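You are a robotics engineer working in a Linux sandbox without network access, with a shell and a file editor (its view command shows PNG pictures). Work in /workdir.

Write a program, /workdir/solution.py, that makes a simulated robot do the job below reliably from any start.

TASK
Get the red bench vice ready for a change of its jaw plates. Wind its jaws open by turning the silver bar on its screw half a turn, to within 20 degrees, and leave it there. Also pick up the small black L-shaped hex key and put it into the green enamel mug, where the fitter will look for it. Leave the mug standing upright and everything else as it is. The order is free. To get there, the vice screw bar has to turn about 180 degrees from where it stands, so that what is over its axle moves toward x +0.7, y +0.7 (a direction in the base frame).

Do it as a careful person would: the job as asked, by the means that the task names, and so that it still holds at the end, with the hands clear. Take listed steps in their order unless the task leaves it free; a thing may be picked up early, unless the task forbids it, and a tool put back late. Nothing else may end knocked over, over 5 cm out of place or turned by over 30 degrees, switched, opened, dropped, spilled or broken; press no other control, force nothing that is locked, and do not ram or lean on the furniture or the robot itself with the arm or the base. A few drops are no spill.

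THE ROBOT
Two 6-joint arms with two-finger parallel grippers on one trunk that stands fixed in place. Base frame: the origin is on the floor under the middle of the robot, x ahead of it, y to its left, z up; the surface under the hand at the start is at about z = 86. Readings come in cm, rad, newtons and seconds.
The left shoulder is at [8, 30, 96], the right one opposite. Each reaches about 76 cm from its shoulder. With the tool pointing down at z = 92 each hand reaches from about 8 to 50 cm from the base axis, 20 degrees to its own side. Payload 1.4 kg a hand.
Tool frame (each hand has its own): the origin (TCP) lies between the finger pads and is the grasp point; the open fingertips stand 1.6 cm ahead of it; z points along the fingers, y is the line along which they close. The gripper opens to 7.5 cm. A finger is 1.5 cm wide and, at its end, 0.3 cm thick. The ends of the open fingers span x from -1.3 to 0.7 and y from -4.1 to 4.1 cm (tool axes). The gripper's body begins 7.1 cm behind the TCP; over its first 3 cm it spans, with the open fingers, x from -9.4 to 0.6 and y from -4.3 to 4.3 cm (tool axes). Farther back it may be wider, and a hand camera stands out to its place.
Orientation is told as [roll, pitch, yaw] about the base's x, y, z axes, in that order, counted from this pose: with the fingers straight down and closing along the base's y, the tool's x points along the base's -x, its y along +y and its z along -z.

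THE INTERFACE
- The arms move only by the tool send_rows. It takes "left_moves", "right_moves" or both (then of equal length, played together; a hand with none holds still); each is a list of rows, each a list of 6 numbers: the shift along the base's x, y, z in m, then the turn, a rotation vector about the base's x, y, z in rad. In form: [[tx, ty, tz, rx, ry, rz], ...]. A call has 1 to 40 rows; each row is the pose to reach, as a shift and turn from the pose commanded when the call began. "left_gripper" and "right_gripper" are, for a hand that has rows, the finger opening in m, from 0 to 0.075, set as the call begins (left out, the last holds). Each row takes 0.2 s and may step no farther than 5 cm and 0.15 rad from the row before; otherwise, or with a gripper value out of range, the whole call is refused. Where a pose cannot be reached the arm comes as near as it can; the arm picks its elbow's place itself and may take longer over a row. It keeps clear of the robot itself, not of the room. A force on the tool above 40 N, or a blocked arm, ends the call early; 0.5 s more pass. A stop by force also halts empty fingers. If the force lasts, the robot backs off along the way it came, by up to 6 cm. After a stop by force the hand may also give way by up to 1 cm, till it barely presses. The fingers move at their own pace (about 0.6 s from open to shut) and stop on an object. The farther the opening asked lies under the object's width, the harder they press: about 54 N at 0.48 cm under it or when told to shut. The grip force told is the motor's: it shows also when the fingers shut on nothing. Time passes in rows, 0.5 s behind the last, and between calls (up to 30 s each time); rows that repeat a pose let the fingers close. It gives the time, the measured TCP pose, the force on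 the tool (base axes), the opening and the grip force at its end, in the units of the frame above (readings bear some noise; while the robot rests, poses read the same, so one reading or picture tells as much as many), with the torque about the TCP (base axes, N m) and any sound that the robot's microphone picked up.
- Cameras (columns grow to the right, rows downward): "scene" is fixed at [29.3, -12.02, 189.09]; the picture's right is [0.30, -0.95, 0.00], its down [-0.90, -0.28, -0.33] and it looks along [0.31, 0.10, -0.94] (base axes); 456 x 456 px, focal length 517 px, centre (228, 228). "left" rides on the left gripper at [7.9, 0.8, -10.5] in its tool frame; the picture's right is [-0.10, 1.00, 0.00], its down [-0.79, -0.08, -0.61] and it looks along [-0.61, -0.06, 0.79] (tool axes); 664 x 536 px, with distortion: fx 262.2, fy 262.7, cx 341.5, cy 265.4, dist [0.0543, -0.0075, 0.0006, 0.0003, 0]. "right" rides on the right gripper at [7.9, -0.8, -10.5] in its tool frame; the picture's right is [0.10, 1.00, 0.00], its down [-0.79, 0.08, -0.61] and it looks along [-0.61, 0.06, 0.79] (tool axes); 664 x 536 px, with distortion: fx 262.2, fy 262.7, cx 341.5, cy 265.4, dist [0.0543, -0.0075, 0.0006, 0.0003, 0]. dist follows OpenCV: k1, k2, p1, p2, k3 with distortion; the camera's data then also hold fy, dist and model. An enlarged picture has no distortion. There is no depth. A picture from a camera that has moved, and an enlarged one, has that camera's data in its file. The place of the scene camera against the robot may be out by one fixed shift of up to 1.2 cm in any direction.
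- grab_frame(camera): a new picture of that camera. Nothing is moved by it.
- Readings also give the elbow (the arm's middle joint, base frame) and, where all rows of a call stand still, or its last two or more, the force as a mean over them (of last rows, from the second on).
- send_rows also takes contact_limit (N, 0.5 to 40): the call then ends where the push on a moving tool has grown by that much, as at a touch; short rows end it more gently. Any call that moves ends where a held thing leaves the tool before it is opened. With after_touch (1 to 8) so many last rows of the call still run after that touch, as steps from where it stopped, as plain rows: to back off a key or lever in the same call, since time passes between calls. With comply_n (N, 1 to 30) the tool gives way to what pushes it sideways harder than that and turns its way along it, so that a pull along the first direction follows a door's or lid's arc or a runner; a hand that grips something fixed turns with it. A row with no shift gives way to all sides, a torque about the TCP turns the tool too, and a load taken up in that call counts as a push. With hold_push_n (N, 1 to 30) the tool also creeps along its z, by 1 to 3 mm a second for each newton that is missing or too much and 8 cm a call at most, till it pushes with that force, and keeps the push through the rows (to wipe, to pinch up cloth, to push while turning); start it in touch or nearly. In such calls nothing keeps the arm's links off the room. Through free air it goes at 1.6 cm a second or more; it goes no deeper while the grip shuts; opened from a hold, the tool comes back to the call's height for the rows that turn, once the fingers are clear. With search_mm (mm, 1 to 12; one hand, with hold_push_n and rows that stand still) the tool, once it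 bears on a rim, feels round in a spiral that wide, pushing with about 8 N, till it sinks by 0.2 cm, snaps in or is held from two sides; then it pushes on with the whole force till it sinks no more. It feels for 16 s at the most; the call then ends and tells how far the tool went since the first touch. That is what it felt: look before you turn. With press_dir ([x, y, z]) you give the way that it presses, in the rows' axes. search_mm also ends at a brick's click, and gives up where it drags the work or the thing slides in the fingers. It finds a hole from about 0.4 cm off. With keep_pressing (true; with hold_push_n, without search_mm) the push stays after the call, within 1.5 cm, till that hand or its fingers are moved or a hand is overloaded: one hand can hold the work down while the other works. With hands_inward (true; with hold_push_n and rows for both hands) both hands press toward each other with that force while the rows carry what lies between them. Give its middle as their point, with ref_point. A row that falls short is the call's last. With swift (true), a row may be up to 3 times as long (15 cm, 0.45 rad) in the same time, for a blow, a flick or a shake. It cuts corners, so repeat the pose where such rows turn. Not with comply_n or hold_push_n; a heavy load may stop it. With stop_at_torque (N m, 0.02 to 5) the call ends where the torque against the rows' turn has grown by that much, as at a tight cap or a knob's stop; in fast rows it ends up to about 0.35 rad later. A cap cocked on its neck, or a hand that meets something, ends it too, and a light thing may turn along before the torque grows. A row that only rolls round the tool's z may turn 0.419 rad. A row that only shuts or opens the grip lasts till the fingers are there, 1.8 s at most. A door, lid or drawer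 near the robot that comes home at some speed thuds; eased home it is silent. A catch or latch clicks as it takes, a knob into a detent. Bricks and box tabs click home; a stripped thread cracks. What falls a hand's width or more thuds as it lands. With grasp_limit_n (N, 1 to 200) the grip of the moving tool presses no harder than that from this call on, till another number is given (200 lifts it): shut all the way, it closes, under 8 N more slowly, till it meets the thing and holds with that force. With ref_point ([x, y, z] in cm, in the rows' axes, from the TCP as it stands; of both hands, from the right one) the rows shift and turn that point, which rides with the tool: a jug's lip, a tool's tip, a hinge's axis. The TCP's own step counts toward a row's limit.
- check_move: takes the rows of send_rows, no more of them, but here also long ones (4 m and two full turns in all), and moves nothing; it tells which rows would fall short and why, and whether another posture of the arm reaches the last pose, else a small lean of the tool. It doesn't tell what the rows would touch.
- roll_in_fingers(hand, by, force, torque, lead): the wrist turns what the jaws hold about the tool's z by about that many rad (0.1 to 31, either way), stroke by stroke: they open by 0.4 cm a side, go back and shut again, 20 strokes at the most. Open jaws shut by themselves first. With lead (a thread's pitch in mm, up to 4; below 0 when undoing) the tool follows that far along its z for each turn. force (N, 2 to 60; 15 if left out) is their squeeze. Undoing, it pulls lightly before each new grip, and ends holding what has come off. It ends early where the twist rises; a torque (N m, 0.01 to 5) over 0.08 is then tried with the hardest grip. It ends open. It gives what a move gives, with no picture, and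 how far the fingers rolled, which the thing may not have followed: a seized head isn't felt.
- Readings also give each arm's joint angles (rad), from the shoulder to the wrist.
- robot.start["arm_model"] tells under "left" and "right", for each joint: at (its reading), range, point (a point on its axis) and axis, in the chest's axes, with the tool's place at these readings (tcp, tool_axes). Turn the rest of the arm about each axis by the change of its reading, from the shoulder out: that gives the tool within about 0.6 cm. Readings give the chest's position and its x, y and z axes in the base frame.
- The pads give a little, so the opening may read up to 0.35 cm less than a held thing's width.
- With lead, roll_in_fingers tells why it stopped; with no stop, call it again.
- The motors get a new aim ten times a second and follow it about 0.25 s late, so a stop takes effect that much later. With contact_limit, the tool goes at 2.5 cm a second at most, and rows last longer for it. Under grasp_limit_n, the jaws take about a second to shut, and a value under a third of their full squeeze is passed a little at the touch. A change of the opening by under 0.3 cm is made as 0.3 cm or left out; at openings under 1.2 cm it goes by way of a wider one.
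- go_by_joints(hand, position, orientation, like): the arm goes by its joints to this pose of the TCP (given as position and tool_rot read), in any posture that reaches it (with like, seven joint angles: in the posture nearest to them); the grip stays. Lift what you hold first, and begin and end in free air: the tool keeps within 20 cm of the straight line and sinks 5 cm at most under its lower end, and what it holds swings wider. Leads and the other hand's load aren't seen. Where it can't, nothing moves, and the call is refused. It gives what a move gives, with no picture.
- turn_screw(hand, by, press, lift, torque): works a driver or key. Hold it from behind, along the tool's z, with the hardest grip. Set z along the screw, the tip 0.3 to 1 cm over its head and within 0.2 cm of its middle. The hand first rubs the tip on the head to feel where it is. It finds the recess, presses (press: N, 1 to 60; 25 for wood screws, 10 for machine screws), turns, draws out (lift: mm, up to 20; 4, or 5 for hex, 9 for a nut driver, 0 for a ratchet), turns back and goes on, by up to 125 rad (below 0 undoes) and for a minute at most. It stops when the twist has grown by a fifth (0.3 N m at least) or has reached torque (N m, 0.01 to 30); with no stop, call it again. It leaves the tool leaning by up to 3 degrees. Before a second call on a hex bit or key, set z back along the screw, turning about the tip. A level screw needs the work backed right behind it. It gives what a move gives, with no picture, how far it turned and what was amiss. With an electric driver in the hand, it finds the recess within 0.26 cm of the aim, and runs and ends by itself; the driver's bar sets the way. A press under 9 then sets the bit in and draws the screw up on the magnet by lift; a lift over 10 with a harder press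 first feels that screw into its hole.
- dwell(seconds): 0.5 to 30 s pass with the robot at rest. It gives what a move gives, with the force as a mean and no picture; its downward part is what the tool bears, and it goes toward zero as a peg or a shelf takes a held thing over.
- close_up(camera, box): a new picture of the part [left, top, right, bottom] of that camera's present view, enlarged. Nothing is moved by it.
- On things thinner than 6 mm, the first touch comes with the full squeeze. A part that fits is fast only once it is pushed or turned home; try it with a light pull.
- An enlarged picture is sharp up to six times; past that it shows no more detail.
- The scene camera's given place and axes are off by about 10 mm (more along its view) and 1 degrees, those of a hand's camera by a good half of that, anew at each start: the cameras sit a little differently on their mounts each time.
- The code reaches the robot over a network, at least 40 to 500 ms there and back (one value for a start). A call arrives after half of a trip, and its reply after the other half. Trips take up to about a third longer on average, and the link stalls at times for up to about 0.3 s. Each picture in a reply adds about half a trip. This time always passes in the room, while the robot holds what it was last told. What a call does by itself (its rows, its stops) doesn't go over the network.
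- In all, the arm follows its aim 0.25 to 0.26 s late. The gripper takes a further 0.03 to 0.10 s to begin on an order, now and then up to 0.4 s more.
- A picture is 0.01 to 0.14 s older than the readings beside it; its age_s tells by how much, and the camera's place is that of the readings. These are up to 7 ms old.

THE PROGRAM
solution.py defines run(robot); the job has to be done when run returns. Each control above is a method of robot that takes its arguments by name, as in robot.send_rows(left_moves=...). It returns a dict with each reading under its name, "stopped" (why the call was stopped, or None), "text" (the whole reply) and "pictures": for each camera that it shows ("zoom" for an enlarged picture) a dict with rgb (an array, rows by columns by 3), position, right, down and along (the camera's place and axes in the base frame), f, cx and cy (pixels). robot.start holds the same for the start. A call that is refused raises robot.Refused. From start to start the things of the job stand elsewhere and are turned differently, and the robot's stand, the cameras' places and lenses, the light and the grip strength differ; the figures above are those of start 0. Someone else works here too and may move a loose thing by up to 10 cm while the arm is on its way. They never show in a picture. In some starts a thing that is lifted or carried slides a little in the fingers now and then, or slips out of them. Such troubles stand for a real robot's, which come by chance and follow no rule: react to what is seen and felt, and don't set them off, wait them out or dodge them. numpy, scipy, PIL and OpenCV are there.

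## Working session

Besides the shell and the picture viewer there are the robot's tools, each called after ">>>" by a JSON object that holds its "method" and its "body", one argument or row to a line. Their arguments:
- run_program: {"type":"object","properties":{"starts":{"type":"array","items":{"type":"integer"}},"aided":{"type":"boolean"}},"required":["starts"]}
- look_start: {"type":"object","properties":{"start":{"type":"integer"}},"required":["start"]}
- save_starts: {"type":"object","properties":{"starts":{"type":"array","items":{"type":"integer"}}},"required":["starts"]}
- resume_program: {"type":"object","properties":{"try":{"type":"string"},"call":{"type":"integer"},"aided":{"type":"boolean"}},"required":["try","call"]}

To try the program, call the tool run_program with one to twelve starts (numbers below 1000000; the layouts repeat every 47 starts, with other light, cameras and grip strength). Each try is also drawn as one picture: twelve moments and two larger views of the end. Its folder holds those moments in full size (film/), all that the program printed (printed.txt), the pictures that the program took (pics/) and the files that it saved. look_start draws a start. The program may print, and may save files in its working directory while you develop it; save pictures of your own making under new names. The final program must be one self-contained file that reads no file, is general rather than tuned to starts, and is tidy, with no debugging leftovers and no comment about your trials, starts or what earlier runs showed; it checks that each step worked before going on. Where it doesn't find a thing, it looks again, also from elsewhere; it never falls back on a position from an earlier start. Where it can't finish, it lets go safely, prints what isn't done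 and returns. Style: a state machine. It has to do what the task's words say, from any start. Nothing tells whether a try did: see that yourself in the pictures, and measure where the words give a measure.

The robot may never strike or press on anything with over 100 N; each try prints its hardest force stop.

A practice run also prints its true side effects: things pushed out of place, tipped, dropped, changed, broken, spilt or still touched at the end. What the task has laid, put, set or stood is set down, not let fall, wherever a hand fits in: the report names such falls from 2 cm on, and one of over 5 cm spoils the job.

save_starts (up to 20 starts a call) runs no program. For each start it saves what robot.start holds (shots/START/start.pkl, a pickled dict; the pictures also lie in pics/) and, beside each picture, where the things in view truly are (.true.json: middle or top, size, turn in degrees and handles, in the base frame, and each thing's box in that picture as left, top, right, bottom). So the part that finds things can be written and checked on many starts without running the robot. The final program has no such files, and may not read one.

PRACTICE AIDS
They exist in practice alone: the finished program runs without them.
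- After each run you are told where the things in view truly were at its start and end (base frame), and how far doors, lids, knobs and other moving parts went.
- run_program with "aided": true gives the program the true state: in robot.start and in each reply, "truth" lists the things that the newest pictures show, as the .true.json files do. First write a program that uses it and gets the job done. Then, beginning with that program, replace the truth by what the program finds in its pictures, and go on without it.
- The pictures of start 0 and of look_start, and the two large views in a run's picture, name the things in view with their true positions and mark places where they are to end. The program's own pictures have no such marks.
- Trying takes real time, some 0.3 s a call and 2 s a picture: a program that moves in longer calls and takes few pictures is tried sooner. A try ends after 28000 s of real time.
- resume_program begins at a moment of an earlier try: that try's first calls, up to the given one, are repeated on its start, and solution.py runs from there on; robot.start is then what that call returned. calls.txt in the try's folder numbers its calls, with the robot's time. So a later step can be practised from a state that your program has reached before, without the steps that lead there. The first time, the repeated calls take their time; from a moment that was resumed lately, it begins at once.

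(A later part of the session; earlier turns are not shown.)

```bash
cd /workdir && ls src dev && wc -l src/* && cat src/a_head.py src/b_kin.py src/c_world.py
```

```text
dev:
S.py
aid.py
dbg.py
ex1.py
ex2.py
ex3.py
ex4.py
exp1.py
exp2.py
f1.py
f2.py
h1.py
k0.py
k1.py
kin.py
lay.py
lv.py
m0.png
m1.png
m2.png
m3.png
mk.sh
mont.py
moved.py
mv.py
mv2.py
ov.py
ov2.py
p1.py
p2.py
p3.py
p4.py
p5.py
r1.py
s1.py
s2.py
s3.py
s4.py
search1.py
search2.py
t.png
t2.png
tile.py
tri.py
v1.py
v2.py

src:
a_head.py
b_kin.py
c_world.py
d_barplan.py
e_keyplan.py
f_vision.py
g_shapes.py
h_scene.py
i_cameras.py
j_job.py
   93 src/a_head.py
  211 src/b_kin.py
  136 src/c_world.py
   68 src/d_barplan.py
  255 src/e_keyplan.py
  298 src/f_vision.py
   57 src/g_shapes.py
  157 src/h_scene.py
   86 src/i_cameras.py
  396 src/j_job.py
 1757 total
"""Winds the bench vice open by half a turn and puts the hex key into the enamel mug.

Lengths are in cm and angles in rad, in the robot's base frame unless a name says otherwise.
"""
from dataclasses import dataclass, field, replace
from enum import Enum, auto
from itertools import product, takewhile

import cv2
import numpy as np
from scipy import ndimage
from scipy.optimize import linprog
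from scipy.spatial.transform import Rotation

rad = np.radians
UP = np.array([0.0, 0.0, 1.0])
HANDS = ("left", "right")


class Trouble(Exception):
    """A step did not work out."""


def unit(v):
    return v / np.linalg.norm(v, axis=-1, keepdims=True)


def turn(axis, angle):
    """Rotation matrices about the x (0), y (1) or z (2) axis."""
    angle = np.asarray(angle, float)
    i, j = (axis + 1) % 3, (axis + 2) % 3
    R = np.zeros(angle.shape + (3, 3))
    R[..., axis, axis] = 1
    R[..., i, i] = R[..., j, j] = np.cos(angle)
    R[..., j, i] = np.sin(angle)
    R[..., i, j] = -np.sin(angle)
    return R


def spin(vector):
    return Rotation.from_rotvec(vector).as_matrix()


def spin_of(R):
    return Rotation.from_matrix(R).as_rotvec()


def wrap(angle, period=2 * np.pi):
    return (angle + period / 2) % period - period / 2


def grid(*axes):
    """All combinations of the given values, as one flat array for each axis."""
    return [a.ravel() for a in np.meshgrid(*axes, indexing="ij")]


@dataclass
class Pose:
    """A place and an orientation, or a stack of them."""
    p: np.ndarray
    R: np.ndarray

    def __matmul__(self, other):
        return Pose(self.p + (self.R @ other.p[..., None])[..., 0], self.R @ other.R)

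    def __getitem__(self, index):
        return Pose(self.p[index], self.R[index])

    def inverse(self):
        R = np.swapaxes(self.R, -1, -2)
        return Pose(-(R @ self.p[..., None])[..., 0], R)

    def apply(self, points):
        return self.p[..., None, :] + points @ np.swapaxes(self.R, -1, -2)

    def local(self, points):
        return (points - self.p) @ self.R

    def shifted(self, by):
        return Pose(self.p + by, self.R)

    @property
    def yaw(self):
        return np.arctan2(self.R[1, 0], self.R[0, 0])


ORIGIN = Pose(np.zeros(3), np.eye(3))


def angle_between(first, second):
    return np.linalg.norm(spin_of(first.R @ second.R.T))


# ------------------------------------------------------------------ the arms

ARM_AXIS = {"left": np.array([6.0, 30.0, 96.0]), "right": np.array([6.0, -30.0, 96.0])}
SHOULDER, UPPER_ARM, FOREARM, WRIST = 2.0, 26.4, (-6.0, 24.5), 7.4
WRIST_TO_TCP = np.array([4.4, 0.0, 16.62])
JOINT_LOW = np.array([-2.58, -1.536, 0.035, -1.536, -1.536, -2.059])
JOINT_HIGH = np.array([2.58, 2.059, 3.054, 1.536, 1.536, 2.059])
PARKED = np.array([0.0, -0.2, 1.92, 1.36, 0.0, 0.0])
LOOKING_AHEAD = np.array([0.0, -0.2, 1.55, 0.0, 0.0, 0.0])
FRICTION_LAG = rad([0.25, 0.7, 0.42, 0.28, 0.33, 0.24])
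TIP_Z, TIP_HALF, TIP_THICK, FINGER_SLANT = 1.6, 0.6, 0.3, 0.87
CAMERA_PLACE = np.array([7.9, 0.0, -10.5])
MUG_REACH = 77.5


def other_hand(hand):
    return HANDS[1 - HANDS.index(hand)]


def forward(hand, q):
    """The tool's pose and the shoulder, elbow and two wrist joints for the angles q."""
    R0 = turn(2, q[..., 0])
    R1 = R0 @ turn(1, q[..., 1])
    R2 = R1 @ turn(1, q[..., 2])
    R3 = R2 @ turn(1, q[..., 3])
    R = R3 @ turn(0, q[..., 4]) @ turn(2, q[..., 5])
    shoulder = ARM_AXIS[hand] + SHOULDER * R0[..., 0]
    elbow = shoulder + UPPER_ARM * R1[..., 2]
    pitch = elbow + FOREARM[0] * R2[..., 0] + FOREARM[1] * R2[..., 2]
    wrist = pitch + WRIST * R3[..., 2]
    return Pose(wrist + R @ WRIST_TO_TCP, R), (shoulder, elbow, pitch, wrist)


def inverse(hand, tool):
    """Joint angles for the tool's pose, and how far they stay from the limits (below 0: out of reach)."""
    wrist = tool.p - tool.R @ WRIST_TO_TCP - ARM_AXIS[hand]
    base = np.arctan2(wrist[..., 1], wrist[..., 0])
    M = turn(2, -base) @ tool.R
    pitch = np.arctan2(M[..., 0, 2], M[..., 2, 2]) % (2 * np.pi)
    out = np.hypot(wrist[..., 0], wrist[..., 1]) - SHOULDER - WRIST * np.sin(pitch)
    up = wrist[..., 2] - WRIST * np.cos(pitch)
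    fore, span = np.hypot(*FOREARM), np.hypot(out, up)
    bend = np.arccos(np.clip((span ** 2 - UPPER_ARM ** 2 - fore ** 2) / (2 * UPPER_ARM * fore), -1, 1))
    shoulder = np.arctan2(out, up) - np.arctan2(fore * np.sin(bend), UPPER_ARM + fore * np.cos(bend))
    elbow = bend - np.arctan2(*FOREARM)
    q = np.stack([base, shoulder, elbow, pitch - shoulder - elbow, -np.arcsin(np.clip(M[..., 1, 2], -1, 1)),
                  np.arctan2(M[..., 1, 0], M[..., 1, 1])], -1)
    slack = np.minimum(q - JOINT_LOW, JOINT_HIGH - q).min(-1)
    return q, np.minimum(slack, (UPPER_ARM + fore - span) / 8)


def finger_balls(opening):
    """Balls (x, y, z, radius) in the tool frame that fill the ends of the fingers."""
    profile = [(0.45, 1.45, 0.15), (-0.5, 1.45, 0.15), (0.45, 0.7, 0.2), (-1.1, 0.7, 0.2),
               (0.35, -0.3, 0.3), (-1.9, -0.3, 0.3), (0.25, -1.4, 0.4), (-2.7, -1.4, 0.4),
               (0.1, -2.8, 0.6), (-3.8, -2.8, 0.6)]
    return np.array([(x, side * (opening / 2 + r), z, r) for side in (-1, 1) for x, z, r in profile])


def hand_balls(hand, opening):
    """Balls that fill the rest of the hand, with its camera."""
    balls = [(x, side * (opening / 2 + 1.1), -5.9, 1.2) for side in (-1, 1) for x in (-0.4, -4.4, -8.8)]
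    balls += [(x, side * 2.9, -8.6, 1.7) for side in (-1, 1) for x in (-0.9, -4.4, -7.9)]
    balls += [(-4.4, 0, -12, 3.4), (-4.4, 0, -16.6, 4.2), (2.5, 0, -13, 0.9), (5.5, 0, -13, 0.9)]
    return np.array(balls + [(9.2, 0.9 if hand == "left" else -0.9, -12.3, 1.8)])


def arm_balls(hand, q, opening, fingers=True):
    """Centres and radii of balls that fill the arm at the joint angles q."""
    tool, (_, elbow, pitch, wrist) = forward(hand, q)
    balls = hand_balls(hand, opening)
    if fingers:
        balls = np.vstack([balls, finger_balls(opening)])
    links = np.stack([(pitch + wrist) / 2, pitch, 0.7 * pitch + 0.3 * elbow, 0.4 * pitch + 0.6 * elbow], -2)
    return np.concatenate([tool.apply(balls[:, :3]), links], -2), np.r_[balls[:, 3], 4.5, 4.5, 4.0, 4.0]


def split(start, goal, shift, angle):
    """Poses along the straight way to the goal, in steps of at most the given shift and angle."""
    rotation = spin_of(goal.R @ start.R.T)
    steps = int(max(np.linalg.norm(goal.p - start.p) / shift, np.linalg.norm(rotation) / angle)) + 1
    return [Pose(start.p + (goal.p - start.p) * t, spin(rotation * t) @ start.R)
            for t in np.arange(1, steps + 1) / steps]


def nearest_joints(hand, tool):
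    """Joint angles that bring the fingertips to their place, with the tool turned as the wrist allows."""
    tip = tool.p + TIP_Z * tool.R[:, 2]
    for _ in range(4):
        q = np.clip(inverse(hand, tool)[0], JOINT_LOW + 0.02, JOINT_HIGH - 0.02)
        R = forward(hand, q)[0].R
        tool = Pose(tip - TIP_Z * R[:, 2], R)
    return q


class Arm:
    """One arm: what it was told, what it reads, where its tool truly is, and its moves.

    Each joint trails its command by its friction, so fine moves add that lag to the command.
    """

    def __init__(self, robot, hand):
        self.robot, self.hand = robot, hand
        self.note(robot.start)
        self.told = self.read
        self.side = np.zeros(6)                         # the way in which each joint last moved
        self.shift, self.twist = np.zeros(3), np.eye(3)  # from the tool as it is read to the true one
        self.sighted = (None, self.read)                # what the camera last found, and from where
        self.pressing = False                           # whether the command lies beyond something touched

    def note(self, reply):
        R = Rotation.from_euler("xyz", reply[self.hand + "_tool_rot"]).as_matrix() @ np.diag([-1.0, 1.0, -1.0])
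        self.read = Pose(np.array(reply[self.hand + "_position"], float), R)
        self.opening = reply[self.hand + "_grip_width"]

    @property
    def q(self):
        return inverse(self.hand, self.read)[0]

    @property
    def pose(self):
        return Pose(self.read.p + self.shift, self.twist @ self.read.R)

    def correct(self, pose):
        """Takes note that the tool truly has this pose."""
        self.shift, self.twist = pose.p - self.read.p, pose.R @ self.read.R.T

    def joints_for(self, goal):
        return nearest_joints(self.hand, Pose(goal.p - self.shift, self.twist.T @ goal.R))

    def off(self, goal):
        """How far the fingertips are from where they are in the goal."""
        return np.linalg.norm(goal.p - self.pose.p + TIP_Z * (goal.R - self.pose.R)[:, 2])

    def send(self, poses, opening=None):
        """Commands the poses one after the other."""
        steps, last, grip = [], self.told, {}
        for pose in poses:
            steps += split(last, pose, 4.5, 0.14)
            last = pose
        if opening is not None:
            grip[self.hand + "_gripper"] = opening / 100
        while steps:
            rows = [[*((s.p - self.told.p) / 100).tolist(), *spin_of(s.R @ self.told.R.T).tolist()] for s in steps[:40]]
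            rows = list(takewhile(lambda row: max(map(abs, row)) < 1.45, rows))
            reply = self.robot.send_rows(**{self.hand + "_moves": rows}, **grip)
            self.note(reply)
            if reply["stopped"]:
                self.pressing, self.told = False, self.read
                raise Trouble("the %s arm was stopped: %s" % (self.hand, reply["stopped"]))
            self.told, steps = steps[len(rows) - 1], steps[len(rows):]

    def anchor(self):
        """In free air, counts the next move from the readings, so that no error is carried along."""
        if not self.pressing:
            self.told = forward(self.hand, self.q + FRICTION_LAG * self.side)[0]

    def follow(self, goals, pressing=False):
        """Moves through nearby poses, with each joint's friction allowed for."""
        self.anchor()
        q = inverse(self.hand, self.told)[0] - FRICTION_LAG * self.side
        poses = []
        for goal in goals:
            ahead = self.joints_for(goal)
            self.side = np.clip(self.side + (ahead - q) / rad(0.06), -1, 1)
            poses.append(forward(self.hand, ahead + FRICTION_LAG * self.side)[0])
            q = ahead
        self.send(poses + poses[-1:])
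        self.pressing = pressing

    def slide(self, goal, step=1.5, pressing=False):
        """Moves the tool straight to the goal."""
        self.follow(split(self.pose, goal, step, 0.08), pressing)

    def reach(self, goal, within=0.15, step=1.5):
        """Moves the tool straight to the goal, and corrects what is left."""
        self.slide(goal, step)
        for _ in range(3):
            if within < self.off(goal) < 2.5:
                self.slide(goal)
        if self.off(goal) > within + 1.0:
            raise Trouble("the %s hand did not get to its place" % self.hand)

    def sweep(self, qs, opening=None):
        """Follows a dense path of joint angles."""
        path = forward(self.hand, qs)[0]
        length = np.maximum(np.linalg.norm(np.diff(path.p, axis=0), axis=1) / 3.0,
                            np.linalg.norm(spin_of(path.R[1:] @ np.swapaxes(path.R[:-1], 1, 2)), axis=1) / 0.11)
        along = np.r_[0, np.cumsum(length + 1e-6)]
        marks = np.linspace(0, along[-1], int(along[-1]) + 2)[1:]
        rows = forward(self.hand, np.stack([np.interp(marks, along, column) for column in qs.T], -1))[0]
        self.anchor()
        self.send([rows[i] for i in range(len(marks))], opening)
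        self.side, self.pressing = np.clip((qs[-1] - self.q) / FRICTION_LAG, -1, 1), False
        if np.linalg.norm(self.told.p - self.read.p) > 4:
            raise Trouble("the %s arm was held up on its way" % self.hand)

    def touch_down(self, goal):
        """Lowers the tool in small steps until the fingertips bear on what they are to rest on at the goal."""
        heights = []
        for depth in np.arange(-0.4, 2.5, 0.3):
            self.follow([goal.shifted(-depth * UP)], pressing=True)
            heights.append(self.read.p[2])
            if depth > 0.3 and heights[-3] - heights[-1] < 0.25:
                return self.correct(self.pose.shifted(UP * (goal.p[2] - self.pose.p[2])))
        raise Trouble("the fingers found nothing under them")

    def grip(self, opening):
        self.send([self.told] * 4, opening)


# ------------------------------------------------------------------ the things

BENCH_Z = 86.0
# The vice's frame: origin in the middle of the bar, x along the screw into the bench, z up.
BAR_HEIGHT, BAR_HALF, BAR_RADIUS, HUB_RADIUS = 4.6, 8.3, 0.5, 1.45
BENCH_EDGE = 6.1
VICE_BOXES = [((5.0, -7.2, 3.5), (10.3, 7.2, 7.4)), ((3.4, -4.0, -4.6), (11.4, 4.0, 7.4)),
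              ((2.4, -4.0, -4.6), (11.4, 4.0, 5.0)), ((1.6, -4.0, -4.6), (19.3, 4.0, 2.7)),
              ((6.6, -8.6, -4.6), (19.3, 8.6, -2.6))]
MUG_OUTER, MUG_INNER, MUG_HEIGHT, MUG_FLOOR, MUG_HANDLE = 4.35, 4.0, 8.0, 0.4, 7.5
DISC_RADIUS, DISC_HEIGHT = 2.8, 1.4
# The key's frame: origin in its corner, the long leg along -x, the short leg along +y.
KEY_LONG, KEY_SHORT, KEY_RADIUS, KEY_BEND = 9.2, 3.35, 0.27, 0.8
KEY_MIDDLE = np.array([-KEY_LONG / 2, 0.0, 0.0])
ROBOT_PLATE = ((-12.0, -38.0, 0.0), (13.0, 38.0, 92.5))


def box_distance(points, low, high):
    low, high = np.array(low), np.array(high)
    d = np.abs(points - (low + high) / 2) - (high - low) / 2
    return np.linalg.norm(np.maximum(d, 0), axis=-1) + np.minimum(d.max(-1), 0)


def post_distance(points, centre, radius, top, inner=None):
    """Distance to an upright cylinder, or to a tube if its inner radius is given."""
    r = np.linalg.norm(points[..., :2] - centre[:2], axis=-1)
    side = r - radius if inner is None else np.maximum(r - radius, inner - r)
    above = points[..., 2] - top
    return np.hypot(np.maximum(side, 0), np.maximum(above, 0)) + np.minimum(np.maximum(side, above), 0)


@dataclass
class World:
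    """Where the things are believed to be."""
    vice: Pose = None
    mug: np.ndarray = None                        # the middle of its foot
    handle: float = None                          # the direction of the mug's handle
    disc: np.ndarray = None                       # the middle of the top of the disc under the key
    key: Pose = None
    clutter: list = field(default_factory=list)   # the poses and half sizes of boxes round other things
    other_arm: tuple = None

    def shift(self, by):
        self.vice, self.key = (pose and pose.shifted(by) for pose in (self.vice, self.key))
        self.mug, self.disc = (None if point is None else point + by for point in (self.mug, self.disc))
        self.clutter = [(pose.shifted(by), half) for pose, half in self.clutter]

    def support_distance(self, points):
        """Distance from the points to the bench or the disc."""
        d = box_distance(self.vice.local(points), (BENCH_EDGE, -200, -90), (90, 200, -BAR_HEIGHT))
        if self.disc is not None:
            d = np.minimum(d, post_distance(points, self.disc, DISC_RADIUS, self.disc[2]))
        return d

    def distance(self, points, bar=True, supports=True):
        """Distance from the points to the nearest thing; the supports are the bench and the disc."""
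        d = [box_distance(points, *ROBOT_PLATE)]
        if self.vice is None:
            d.append(points[..., 2] - BENCH_Z - BAR_HEIGHT - 7.4)
        else:
            local = self.vice.local(points)
            d += [box_distance(local, *box) for box in VICE_BOXES]
            if bar:
                d.append(np.hypot(np.maximum(np.abs(local[..., 0]) - 1.0, 0),
                                  np.maximum(np.hypot(local[..., 1], local[..., 2]) - BAR_HALF, 0)))
            if supports:
                d.append(self.support_distance(points))
        if self.mug is not None:
            top = self.mug[2] + MUG_HEIGHT
            d.append(post_distance(points, self.mug, MUG_OUTER, top, MUG_INNER))
            if self.handle is None:
                d.append(post_distance(points, self.mug, MUG_HANDLE, top - 0.8, MUG_OUTER))
            else:
                d.append(post_distance(points, self.mug + turn(2, self.handle)[:, 0] * 6.0, 1.6, top - 0.8))
        d += [box_distance(pose.local(points), -half, half) for pose, half in self.clutter]
        if self.other_arm is not None:
            d += [np.linalg.norm(points - c, axis=-1) - r - 2 for c, r in zip(*self.other_arm)]
        return np.min(d, axis=0)

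    def clearance(self, hand, q, opening, fingers=True, load=None, **which):
        """The room about the arm, and about the points of a load, given in the tool's frame."""
        centres, radii = arm_balls(hand, q, opening, fingers)
        room = (self.distance(centres, **which) - radii).min(-1)
        if load is not None:
            room = np.minimum(room, self.distance(forward(hand, q)[0].apply(load), **which).min(-1) - KEY_RADIUS)
        return room


def plan_transfer(world, hand, start, goal, opening, load=None, margin=3.5):
    """A path of joint angles between two postures, arched up at the shoulder as far as needed."""
    t = np.linspace(0, 1, 41)[:, None]
    best, best_score = None, -np.inf
    for late in (0.0, 0.2):
        blend = np.clip((t - late) / (1 - 2 * late), 0, 1)
        arch = np.minimum(np.minimum(t, 1 - t) / (late or 0.3), 1)
        for lift in (0.0, 0.08, 0.16, 0.25, 0.35, 0.5, 0.7):
            qs = start + (goal - start) * blend
            qs[:, 1:2] = np.maximum(qs[:, 1:2] - lift * arch, JOINT_LOW[1] + 0.3)
            room = world.clearance(hand, qs, opening, load=load)
            wanted = np.minimum(margin, np.minimum(room[0] + 15 * t[:, 0], room[-1] + 15 * (1 - t[:, 0])))
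            score = min((room - wanted).min(), 0) - lift - late
            if score > best_score:
                best, best_score, tightest = qs, score, room.min() - min(room[0], room[-1], 1.0)
    if tightest < -0.3:
        raise Trouble("no free way for the %s arm" % hand)
    return best


def plan_view(world, screen, camera, hand, goal, points, opening, margin, load=None):
    """The tool's pose nearest to the goal in which its camera sees the points from above, past what screens them.

    The camera is a view in the tool's frame.
    """
    out = unit((goal.p - ARM_AXIS[hand]) * (1, 1, 0))
    across = np.cross(UP, out)
    back, up, aside, angle, kind = grid([-4, 0, 2, 4, 7, 10, 14, 19], [0, 2, 4, 7, 10, 14, 19], [-8, -4, 0, 4, 8],
                                        rad(np.arange(-45, 46, 15)), [0, 1])
    shift = np.outer(-back, out) + np.outer(up, UP) + np.outer(aside, across)
    tool = Pose(goal.p + shift, spin(np.where(kind[:, None], across, goal.R[:, 1]) * angle[:, None]) @ goal.R)
    q, slack = inverse(hand, tool)
    eye = (tool @ camera.pose).p
    hidden = 1 - camera.shows(camera.project(tool.inverse().apply(points))).mean(-1)
    rise = np.arcsin(unit(eye - points.mean(0))[:, 2])
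    cost = np.linalg.norm(shift, axis=1) + 14 * np.abs(angle) + 60 * hidden + 50 * np.maximum(rad(28) - rise, 0)
    ok = np.flatnonzero(slack > 0.05)
    ok = ok[np.argsort(cost[ok])[:1200]]
    room = world.clearance(hand, q[ok], opening, load=load)
    cost = cost[ok] + 12 * np.maximum(margin - room, 0)
    if screen is not None:
        rays = points + (eye[ok, None] - points) * np.array([0.1, 0.2, 0.35, 0.5, 0.7])[:, None, None, None]
        cost += 60 * (screen.distance(rays, bar=False, supports=False).min(0) < 0).mean(-1)
    if len(ok) == 0 or room[cost.argmin()] < margin / 2:
        raise Trouble("the %s hand has no place to look from" % hand)
    return tool[ok[cost.argmin()]]
```

```bash
cd /workdir && cat src/e_keyplan.py src/d_barplan.py
```

```text
# ------------------------------------------------------------------ planning for the key

KEY_POINTS = np.array([(-x, 0, 0) for x in np.linspace(KEY_LONG, 0.6, 7)]
                      + [(0, y, 0) for y in np.linspace(0.6, KEY_SHORT, 3)])
# Where the key may be gripped: the point, the leg's direction there, and what that costs.
GRIPS = [((-7.9, 0, 0), (1, 0, 0), 0.1), ((-6.5, 0, 0), (1, 0, 0), 0.0), ((-4.6, 0, 0), (1, 0, 0), 0.0),
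         ((-3.2, 0, 0), (1, 0, 0), 0.3), ((-1.9, 0, 0), (1, 0, 0), 0.8), ((0, 2.1, 0), (0, -1, 0), 1.5)]
GRIP_OPENING, TAKING_OPENING, RELEASE_OPENING, FULL_BITE = 2.2, 3.0, 1.6, 0.8
HAND_OVER_COST = 5.0


@dataclass
class Grasp:
    hand: str
    tool: Pose
    away: np.ndarray    # the way from which the fingers come
    opening: float
    held: Pose          # the key in the tool's frame, once the fingers have shut
    pinch: Pose         # the gripped point in the tool's frame, with x along the leg and y across the fingers
    bite: float         # how far the fingertips reach past the key's axis
    cost: float

    @classmethod
    def of(cls, hand, tool, away, opening, key, grip, bite, cost):
        held = tool.inverse() @ key
        leg, across = held.R @ grip[1], np.array([0.0, 1.0, 0.0])
        pinch = Pose(held.p + held.R @ grip[0], np.stack([leg, across, np.cross(leg, across)], -1))
        return cls(hand, tool, away, opening, held, pinch, bite, cost)


def tip_corners(opening):
    return np.array([(x, side * (opening / 2 + y), TIP_Z - back) for side in (-1, 1)
                     for back, y in ((0, 0), (0, TIP_THICK), (2, 0.5)) for x in (TIP_HALF, -TIP_HALF - FINGER_SLANT * back)])


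def lies_flat(key):
    return key.apply(KEY_POINTS)[:, 2].max() < BENCH_Z + 2 * KEY_RADIUS


def tips_about(key, grip, tilts, leans):
    """Tool poses with the fingertips on both sides of a leg, tilted about it and leaning along it.

    Also returns the way in which each of them has to go on to bite.
    """
    point, leg = key.p + key.R @ grip[0], key.R @ grip[1]
    tilt, lean, side = grid(rad(tilts), rad(leans), [-1, 1])
    level = unit(np.cross(UP, leg))
    y = np.outer(np.cos(tilt), level) + np.outer(np.sin(tilt), np.cross(leg, level))
    down = np.cross(y, leg)
    z = np.cos(lean)[:, None] * down + np.outer(np.sin(lean), leg)
    y = y * side[:, None]
    return Pose(point - TIP_Z * z - down * (TIP_HALF * np.abs(np.sin(lean)))[:, None], np.stack([np.cross(y, z), y, z], -1)), down


def grasps_at(world, key, grip, opening, hand):
    """The reachable ways to take the lying key at one of its grips."""
    tips, down = tips_about(key, grip, [0] if lies_flat(key) else np.arange(-60, 61, 10), np.arange(-67.5, 68, 7.5))
    away = 3 * UP - 2 * tips.R[:, :, 2]
    slack = np.minimum(inverse(hand, tips.shifted(0.5 * down))[1], inverse(hand, tips.shifted(away))[1])
    tips, down, away, slack = (values[slack > 0.05] for values in (tips, down, away, slack))
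    if len(slack) == 0:
        return []
    depths, corners = np.arange(0.05, FULL_BITE + 0.01, 0.05), np.vstack([tip_corners(opening), tip_corners(0.5)])
    free = world.support_distance(tips.shifted(down * depths[:, None, None]).apply(corners)).min(-1) > -0.01
    bite = 0.05 * np.cumprod(free, axis=0).sum(0)
    tool, fingers = tips.shifted(down * bite[:, None]), finger_balls(opening)
    room = np.minimum((world.distance(tool.apply(fingers[:, :3]), supports=False) - fingers[:, 3]).min(-1) + 0.7,
                      world.clearance(hand, inverse(hand, tool)[0], opening, fingers=False))
    tilt, lean = np.abs(np.arcsin(tool.R[:, 2, 1])), np.abs(np.arcsin(tool.R[:, :, 2] @ key.R @ grip[1]))
    eye = tool.apply(CAMERA_PLACE[None])[:, 0, 2] - key.p[2]
    cost = (grip[2] + 2 * tilt + 0.5 * lean + 2 * (FULL_BITE - bite) + 5 * np.maximum(0.2 - slack, 0)
            + 0.7 * np.maximum(2.5 - room, 0) + 0.2 * np.clip(2 - eye, 0, 5))
    return [Grasp.of(hand, tool[i], away[i], opening, key, grip, bite[i], cost[i])
            for i in np.flatnonzero((room > 1.0) & (bite > 0.17))]


def grasps_of(world, hands, skews=(0,)):
    """The ways to take the key, the surest first. Fingers that close askew swing it round into line."""
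    grasps = []
    for grip, skew, hand in product(GRIPS, rad(skews), hands):
        point = world.key.p + world.key.R @ grip[0]
        key = Pose(point, turn(2, skew)) @ world.key.shifted(-point)
        if skew == 0 or world.distance(key.apply(KEY_POINTS) + 0.5 * UP).min() > 0.4:
            grasps += grasps_at(world, key, (*grip[:2], grip[2] + 5 * abs(skew)), GRIP_OPENING + 2 * np.tan(abs(skew)), hand)
    return sorted(grasps, key=lambda grasp: grasp.cost)


@dataclass
class Placing:
    tool: Pose
    lift: float     # how far the key's lowest point stays over the mug's floor
    cost: float

    @property
    def above(self):
        """The tool's pose in which the key hangs clear over the rim."""
        return self.tool.shifted(UP * (MUG_HEIGHT + 1.5 - self.lift))


def plan_placing(world, hand, held):
    """How the held key is set deepest and safest into the mug, if at all."""
    toward = world.mug - ARM_AXIS[hand]
    pitch, swing, roll = grid(rad(np.arange(80, 181, 5)), rad(np.arange(-45, 46, 15)), rad(np.arange(-110, 111, 10)))
    R = turn(2, np.arctan2(toward[1], toward[0])) @ turn(1, pitch) @ turn(0, swing) @ turn(2, roll)
    R = R[np.abs((R @ held.R[:, 0])[:, 2]) > np.cos(rad(55))]
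    points = held.apply(KEY_POINTS) @ np.swapaxes(R, 1, 2)
    height = points[..., 2] - points[..., 2].min(1, keepdims=True)
    best = None
    for lift in np.arange(0.4, 4.0, 0.5):
        if best is not None and best.cost < lift:
            break
        inside = (height + lift + MUG_FLOOR + KEY_RADIUS < MUG_HEIGHT + 0.5)[..., None]
        middle = (np.where(inside, points, np.inf).min(1) + np.where(inside, points, -np.inf).max(1)) / 2
        play = MUG_INNER - KEY_RADIUS - (np.linalg.norm((points - middle[:, None])[..., :2], axis=-1) * inside[..., 0]).max(1)
        middle[:, 2] = points[..., 2].min(1) - lift - MUG_FLOOR - KEY_RADIUS
        tool = Pose(world.mug - middle, R)
        q, slack = inverse(hand, tool)
        slack = np.minimum(slack, inverse(hand, Placing(tool, lift, 0.0).above)[1])
        ok = np.flatnonzero((slack > 0.04) & (play > 0.6))
        room = np.minimum(world.clearance(hand, q[ok], RELEASE_OPENING, fingers=False) - 0.7,
                          world.clearance(hand, q[ok], RELEASE_OPENING))
        cost = (lift + 1.5 * np.maximum(2.0 - play[ok], 0) + 5 * np.maximum(0.15 - slack[ok], 0)
                + 2 * np.maximum(1.2 - room, 0))[room > 0.2]
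        if len(cost) and (best is None or cost.min() < best.cost):
            best = Placing(tool[ok[room > 0.2][cost.argmin()]], lift, cost.min())
    return best


def with_placing_costs(world, grasps):
    """Each grasp with the cost of getting the key from it into the mug, by a hand-over if need be."""
    known = {}
    for grasp in grasps:
        kind = (grasp.hand, *np.round(grasp.held.local(grasp.pinch.p)), *np.round(grasp.held.R[:, 0], 1))
        if kind not in known:
            placing = plan_placing(world, grasp.hand, grasp.held)
            other_reaches = np.linalg.norm((world.mug - ARM_AXIS[other_hand(grasp.hand)])[:2]) < MUG_REACH
            known[kind] = min(np.inf if placing is None else placing.cost, HAND_OVER_COST * (1 if other_reaches else 2))
        yield grasp, known[kind]


def plan_pick(world, hands=HANDS, skews=(0,)):
    """The grasp from which the key gets into the mug best, if there is any."""
    best, least = None, np.inf
    for grasp, cost in with_placing_costs(world, grasps_of(world, hands, skews)):
        if grasp.cost > least:
            break
        if grasp.cost + cost < least:
            best, least = grasp, grasp.cost + cost
    return best


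@dataclass
class Drag:
    """The shut fingertips bear on the key and pull it over the bench."""
    hand: str
    path: Pose      # the tool's poses
    cost: float


def presses_on(world, hand):
    """Tool poses that slant over a leg of the key and rest on it, the level way each one points, and its cost."""
    corners = tip_corners(0.0)
    corners = corners[corners[:, 2] == TIP_Z]
    for spot, leg in (((-7.3, 0, 0), 0), ((-4.3, 0, 0), 0), ((-1.5, 0, 0), 0), ((0, 2.0, 0), 1)):
        point = world.key.p + world.key.R @ spot
        toward = point - ARM_AXIS[hand]
        heading, pitch, roll = grid(np.arctan2(toward[1], toward[0]) + rad(np.arange(-45, 46, 15)),
                                    rad(np.arange(105, 136, 5)), rad([0, 60, -60, 90, -90]))
        R, ahead = turn(2, heading) @ turn(1, pitch) @ turn(2, roll), turn(2, heading)[..., 0]
        tips = corners @ np.swapaxes(R, 1, 2)
        weight = np.exp(-10 * tips[..., 2:])
        tool = Pose(point + 0.4 * ahead - (tips * weight).sum(1) / weight.sum(1), R)
        q, slack = inverse(hand, tool)
        slack = np.minimum(slack, inverse(hand, tool.shifted(3 * UP))[1])
        room, along = world.clearance(hand, q, 0.0, fingers=False), np.abs(ahead @ world.key.R[:, leg])
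        cost = along + 0.5 * np.cos(roll) + 0.5 * leg + 5 * np.maximum(0.15 - slack, 0) + 0.5 * np.maximum(2 - room, 0)
        ok = np.flatnonzero((slack > 0.03) & (room > 0.8) & (along < 0.7))
        for angle in np.unique(heading[ok]):
            i = min(ok[heading[ok] == angle], key=lambda i: cost[i])
            yield tool[i], ahead[i], cost[i]


def plan_drag(world):
    """The best pull toward a place where the key can be gripped, if there is any."""
    presses = sorted(((hand, *press) for hand in HANDS for press in presses_on(world, hand)), key=lambda press: press[3])
    middle, t = world.key.p + world.key.R @ KEY_MIDDLE, np.linspace(0, 1, 9)
    best = None
    for length, heading, angle in product((3.0, 5.5, 8.0), rad(np.arange(0, 360, 20)), rad([0, 20, -20, 40, -40])):
        motion = Pose(middle + np.outer(length * t, turn(2, heading)[:, 0]), turn(2, angle * t)) @ ORIGIN.shifted(-middle)
        points = (motion @ world.key).apply(KEY_POINTS) + 0.5 * UP
        room = np.minimum(world.distance(points + 0.5 * UP).min(1) - 0.3, world.vice.local(points)[..., 0].min(1) - BENCH_EDGE - 2)
        if (room < np.minimum(0.85, room[0] - 0.1 + t)).any():
            continue
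        for hand, tool, ahead, cost in presses:
            path = motion @ tool
            back = unit(np.diff(path.apply(TIP_Z * UP[None])[:, 0], axis=0)[0]) @ -ahead
            q, slack = inverse(hand, path)
            if back > 0.6 and slack.min() > 0.03 and world.clearance(hand, q, 0.0, fingers=False).min() > 0.8:
                after = replace(world, key=motion[-1] @ world.key)
                grasps = grasps_of(after, HANDS)
                far = min(np.linalg.norm((motion[-1].apply(middle[None])[0] - axis)[:2]) for axis in ARM_AXIS.values())
                cost += 0.05 * length + abs(angle) + 2 * (1 - back)
                cost += grasps[0].cost + 2 / np.sqrt(len(grasps)) if grasps else 0.3 * far
                if best is None or cost < best.cost:
                    best = Drag(hand, path, cost)
                break
    return best


def takings(giver, held, opening):
    """The ways for the other hand to grip the held key clear of the giver's hand, in the giver's tool frame."""
    hand, grasps = other_hand(giver), []
    theirs = np.vstack([hand_balls(giver, opening), finger_balls(opening)])
    theirs = np.vstack([theirs, np.c_[held.apply(KEY_POINTS[-3:]), [KEY_RADIUS] * 3]])
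    mine = np.vstack([hand_balls(hand, TAKING_OPENING), finger_balls(TAKING_OPENING), finger_balls(0.5)])
    for grip in GRIPS[:-1]:
        tips, down = tips_about(ORIGIN, grip, np.arange(0, 360, 30), [-30, -15, 0, 15, 30])
        tool = held @ tips.shifted(1.3 * down)
        room = (np.linalg.norm(tool.apply(mine[:, :3])[:, :, None] - theirs[:, :3], axis=-1) - mine[:, 3:] - theirs[:, 3])
        room = np.minimum(room[..., :-3].min((1, 2)), room[..., -3:].min((1, 2)) + 0.8)
        cost = 0.5 * np.abs(tips.R[:, 0, 2]) + np.maximum(3.0 - room, 0) + 0.5 * np.abs(tool.R[:, 2, 2] + 0.5)
        grasps += [Grasp.of(hand, tool[i], -6 * tool.R[i, :, 2], TAKING_OPENING, held, grip, 1.3, cost[i])
                   for i in np.flatnonzero(room > 1.4)]
    return grasps


def plan_hand_over(world, giver, held, opening):
    """Where the giver's tool holds out the key, low over the bench if it can, and how the other hand takes it."""
    q = np.random.default_rng(0).uniform(JOINT_LOW + 0.15, JOINT_HIGH - 0.15, (400000, 6))
    offers = forward(giver, q)[0]
    near = (np.abs(offers.p - (48, 0, 102)) < (20, 24, 9)).all(1) & (inverse(giver, offers)[1] > 0.14)
    q, offers = q[near], offers[near]
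    room = world.clearance(giver, q, opening, load=held.apply(KEY_POINTS))
    depth = world.vice.local(offers.p)[:, 0] - BENCH_EDGE
    price = 0.08 * (offers.p[:, 2] - 93) + 0.15 * np.clip(7 - depth, 0, 10) + 0.5 * np.maximum(4 - room, 0)
    q, offers, price = (values[room > 2.5] for values in (q, offers, price))
    options = sorted(with_placing_costs(world, takings(giver, held, opening)), key=lambda pair: pair[0].cost + pair[1])
    best, least = None, np.inf
    for grasp, after in options:
        if grasp.cost + after > least:
            break
        q_taker, slack = inverse(grasp.hand, offers @ grasp.tool)
        slack = np.minimum(slack, inverse(grasp.hand, offers @ grasp.tool.shifted(grasp.away))[1])
        ok = np.flatnonzero(slack > 0.12)
        mine, theirs = arm_balls(grasp.hand, q_taker[ok], TAKING_OPENING), arm_balls(giver, q[ok], opening)
        apart = np.linalg.norm(mine[0][:, -4:, None] - theirs[0][:, None], axis=-1) - mine[1][-4:, None] - theirs[1]
        room = np.minimum(world.clearance(grasp.hand, q_taker[ok], TAKING_OPENING), apart.min((1, 2)) - 2)
        cost = grasp.cost + after + price[ok] + 0.5 * np.maximum(4 - room, 0) + 3 * np.maximum(0.3 - slack[ok], 0)
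        cost = np.where(room > 2.5, cost, np.inf)
        if len(ok) and cost.min() < least:
            offer, least = offers[ok[cost.argmin()]], cost.min()
            best = offer, replace(grasp, tool=offer @ grasp.tool, away=offer.R @ grasp.away)
    if best is None:
        raise Trouble("the hands cannot meet to pass the key")
    return best
# ------------------------------------------------------------------ planning for the bar

PUSH_RADIUS, PUSH_DEPTH, PUSH_GAP, STAND_OFF = 6.2, 1.7, 1.8, -4.0


def bar_direction(angle):
    """Where an arm of the bar points in the vice's frame: 0 is right as seen from the front, opening counts up."""
    angle = np.asarray(angle, float)
    return np.stack([0 * angle, -np.cos(angle), np.sin(angle)], -1)


def pushing_poses(vice, R, angles, gap=0.0, depth=PUSH_DEPTH):
    """Tool poses in which the straight edge of the shut fingers trails an arm of the bar by the gap.

    The fingertips reach through the plane in which the bar turns by the depth.
    """
    along, ahead = bar_direction(angles) @ vice.R.T, bar_direction(np.asarray(angles) + np.pi / 2) @ vice.R.T
    normal = unit(np.cross(R[:, 2], along))
    offset = (BAR_RADIUS + 0.55 * np.abs(normal @ R[:, 1])) / np.abs((normal * ahead).sum(-1)) + gap
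    edge = vice.p + PUSH_RADIUS * along - offset[..., None] * ahead
    p = edge - R @ np.array([TIP_HALF, 0, TIP_Z - depth / (R[:, 2] @ vice.R[:, 0])])
    return Pose(p, np.broadcast_to(R, p.shape + (3,)))


@dataclass
class Stroke:
    """One push on an arm of the bar, with the tool's orientation kept."""
    hand: str
    R: np.ndarray
    first: float
    last: float
    cost: float


def strokes_between(world, first, last):
    """The reachable ways to push an arm of the bar from one angle to another."""
    angles = np.linspace(first, last + rad(8), 8)
    lead = world.vice.R @ bar_direction((first + last) / 2 + np.pi / 2)
    for yaw, pitch in zip(*grid(rad(np.arange(-40, 41, 10)), rad(np.arange(0, 41, 10)))):
        z = (turn(2, world.vice.yaw + yaw) @ turn(1, pitch))[:, 0]
        y = unit(np.cross(z, lead))
        R = np.stack([np.cross(y, z), y, z], -1)
        for hand in HANDS:
            q, slack = inverse(hand, pushing_poses(world.vice, R, angles))
            q_out, slack_out = inverse(hand, pushing_poses(world.vice, R, angles[[0, -2]], PUSH_GAP, STAND_OFF))
            slack = min(slack.min(), slack_out.min())
            if slack < 0.03:
                continue
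            centres, radii = arm_balls(hand, q, 0.0, fingers=False)
            off_bar = np.linalg.norm(np.cross(world.vice.local(centres), bar_direction(angles)[:, None]), axis=-1)
            room = min((off_bar - radii).min() - HUB_RADIUS,
                       world.clearance(hand, np.vstack([q, q_out]), 0.0, bar=False).min() + 1.5)
            if room > 1.0:
                folded = max(q_out[:, 2].max() - 2.4, 0)
                cost = abs(yaw) + abs(pitch - rad(15)) + 3 * max(0.3 - slack, 0) + folded + 0.3 * max(2 - room, 0)
                yield Stroke(hand, R, first, last, cost)


def plan_stroke(world, angle, target, hand=None):
    """The best next push toward the target, with the given hand if that does about as well."""
    rest = target - angle
    for length in (rest if rest < rad(115) else rad(75), min(rest, rad(45))):
        strokes = [stroke for first in (angle, angle + np.pi) for stroke in strokes_between(world, first, first + length)]
        if strokes:
            return min(strokes, key=lambda stroke: stroke.cost - 0.4 * (stroke.hand == hand))
    raise Trouble("the bar is out of reach")
```

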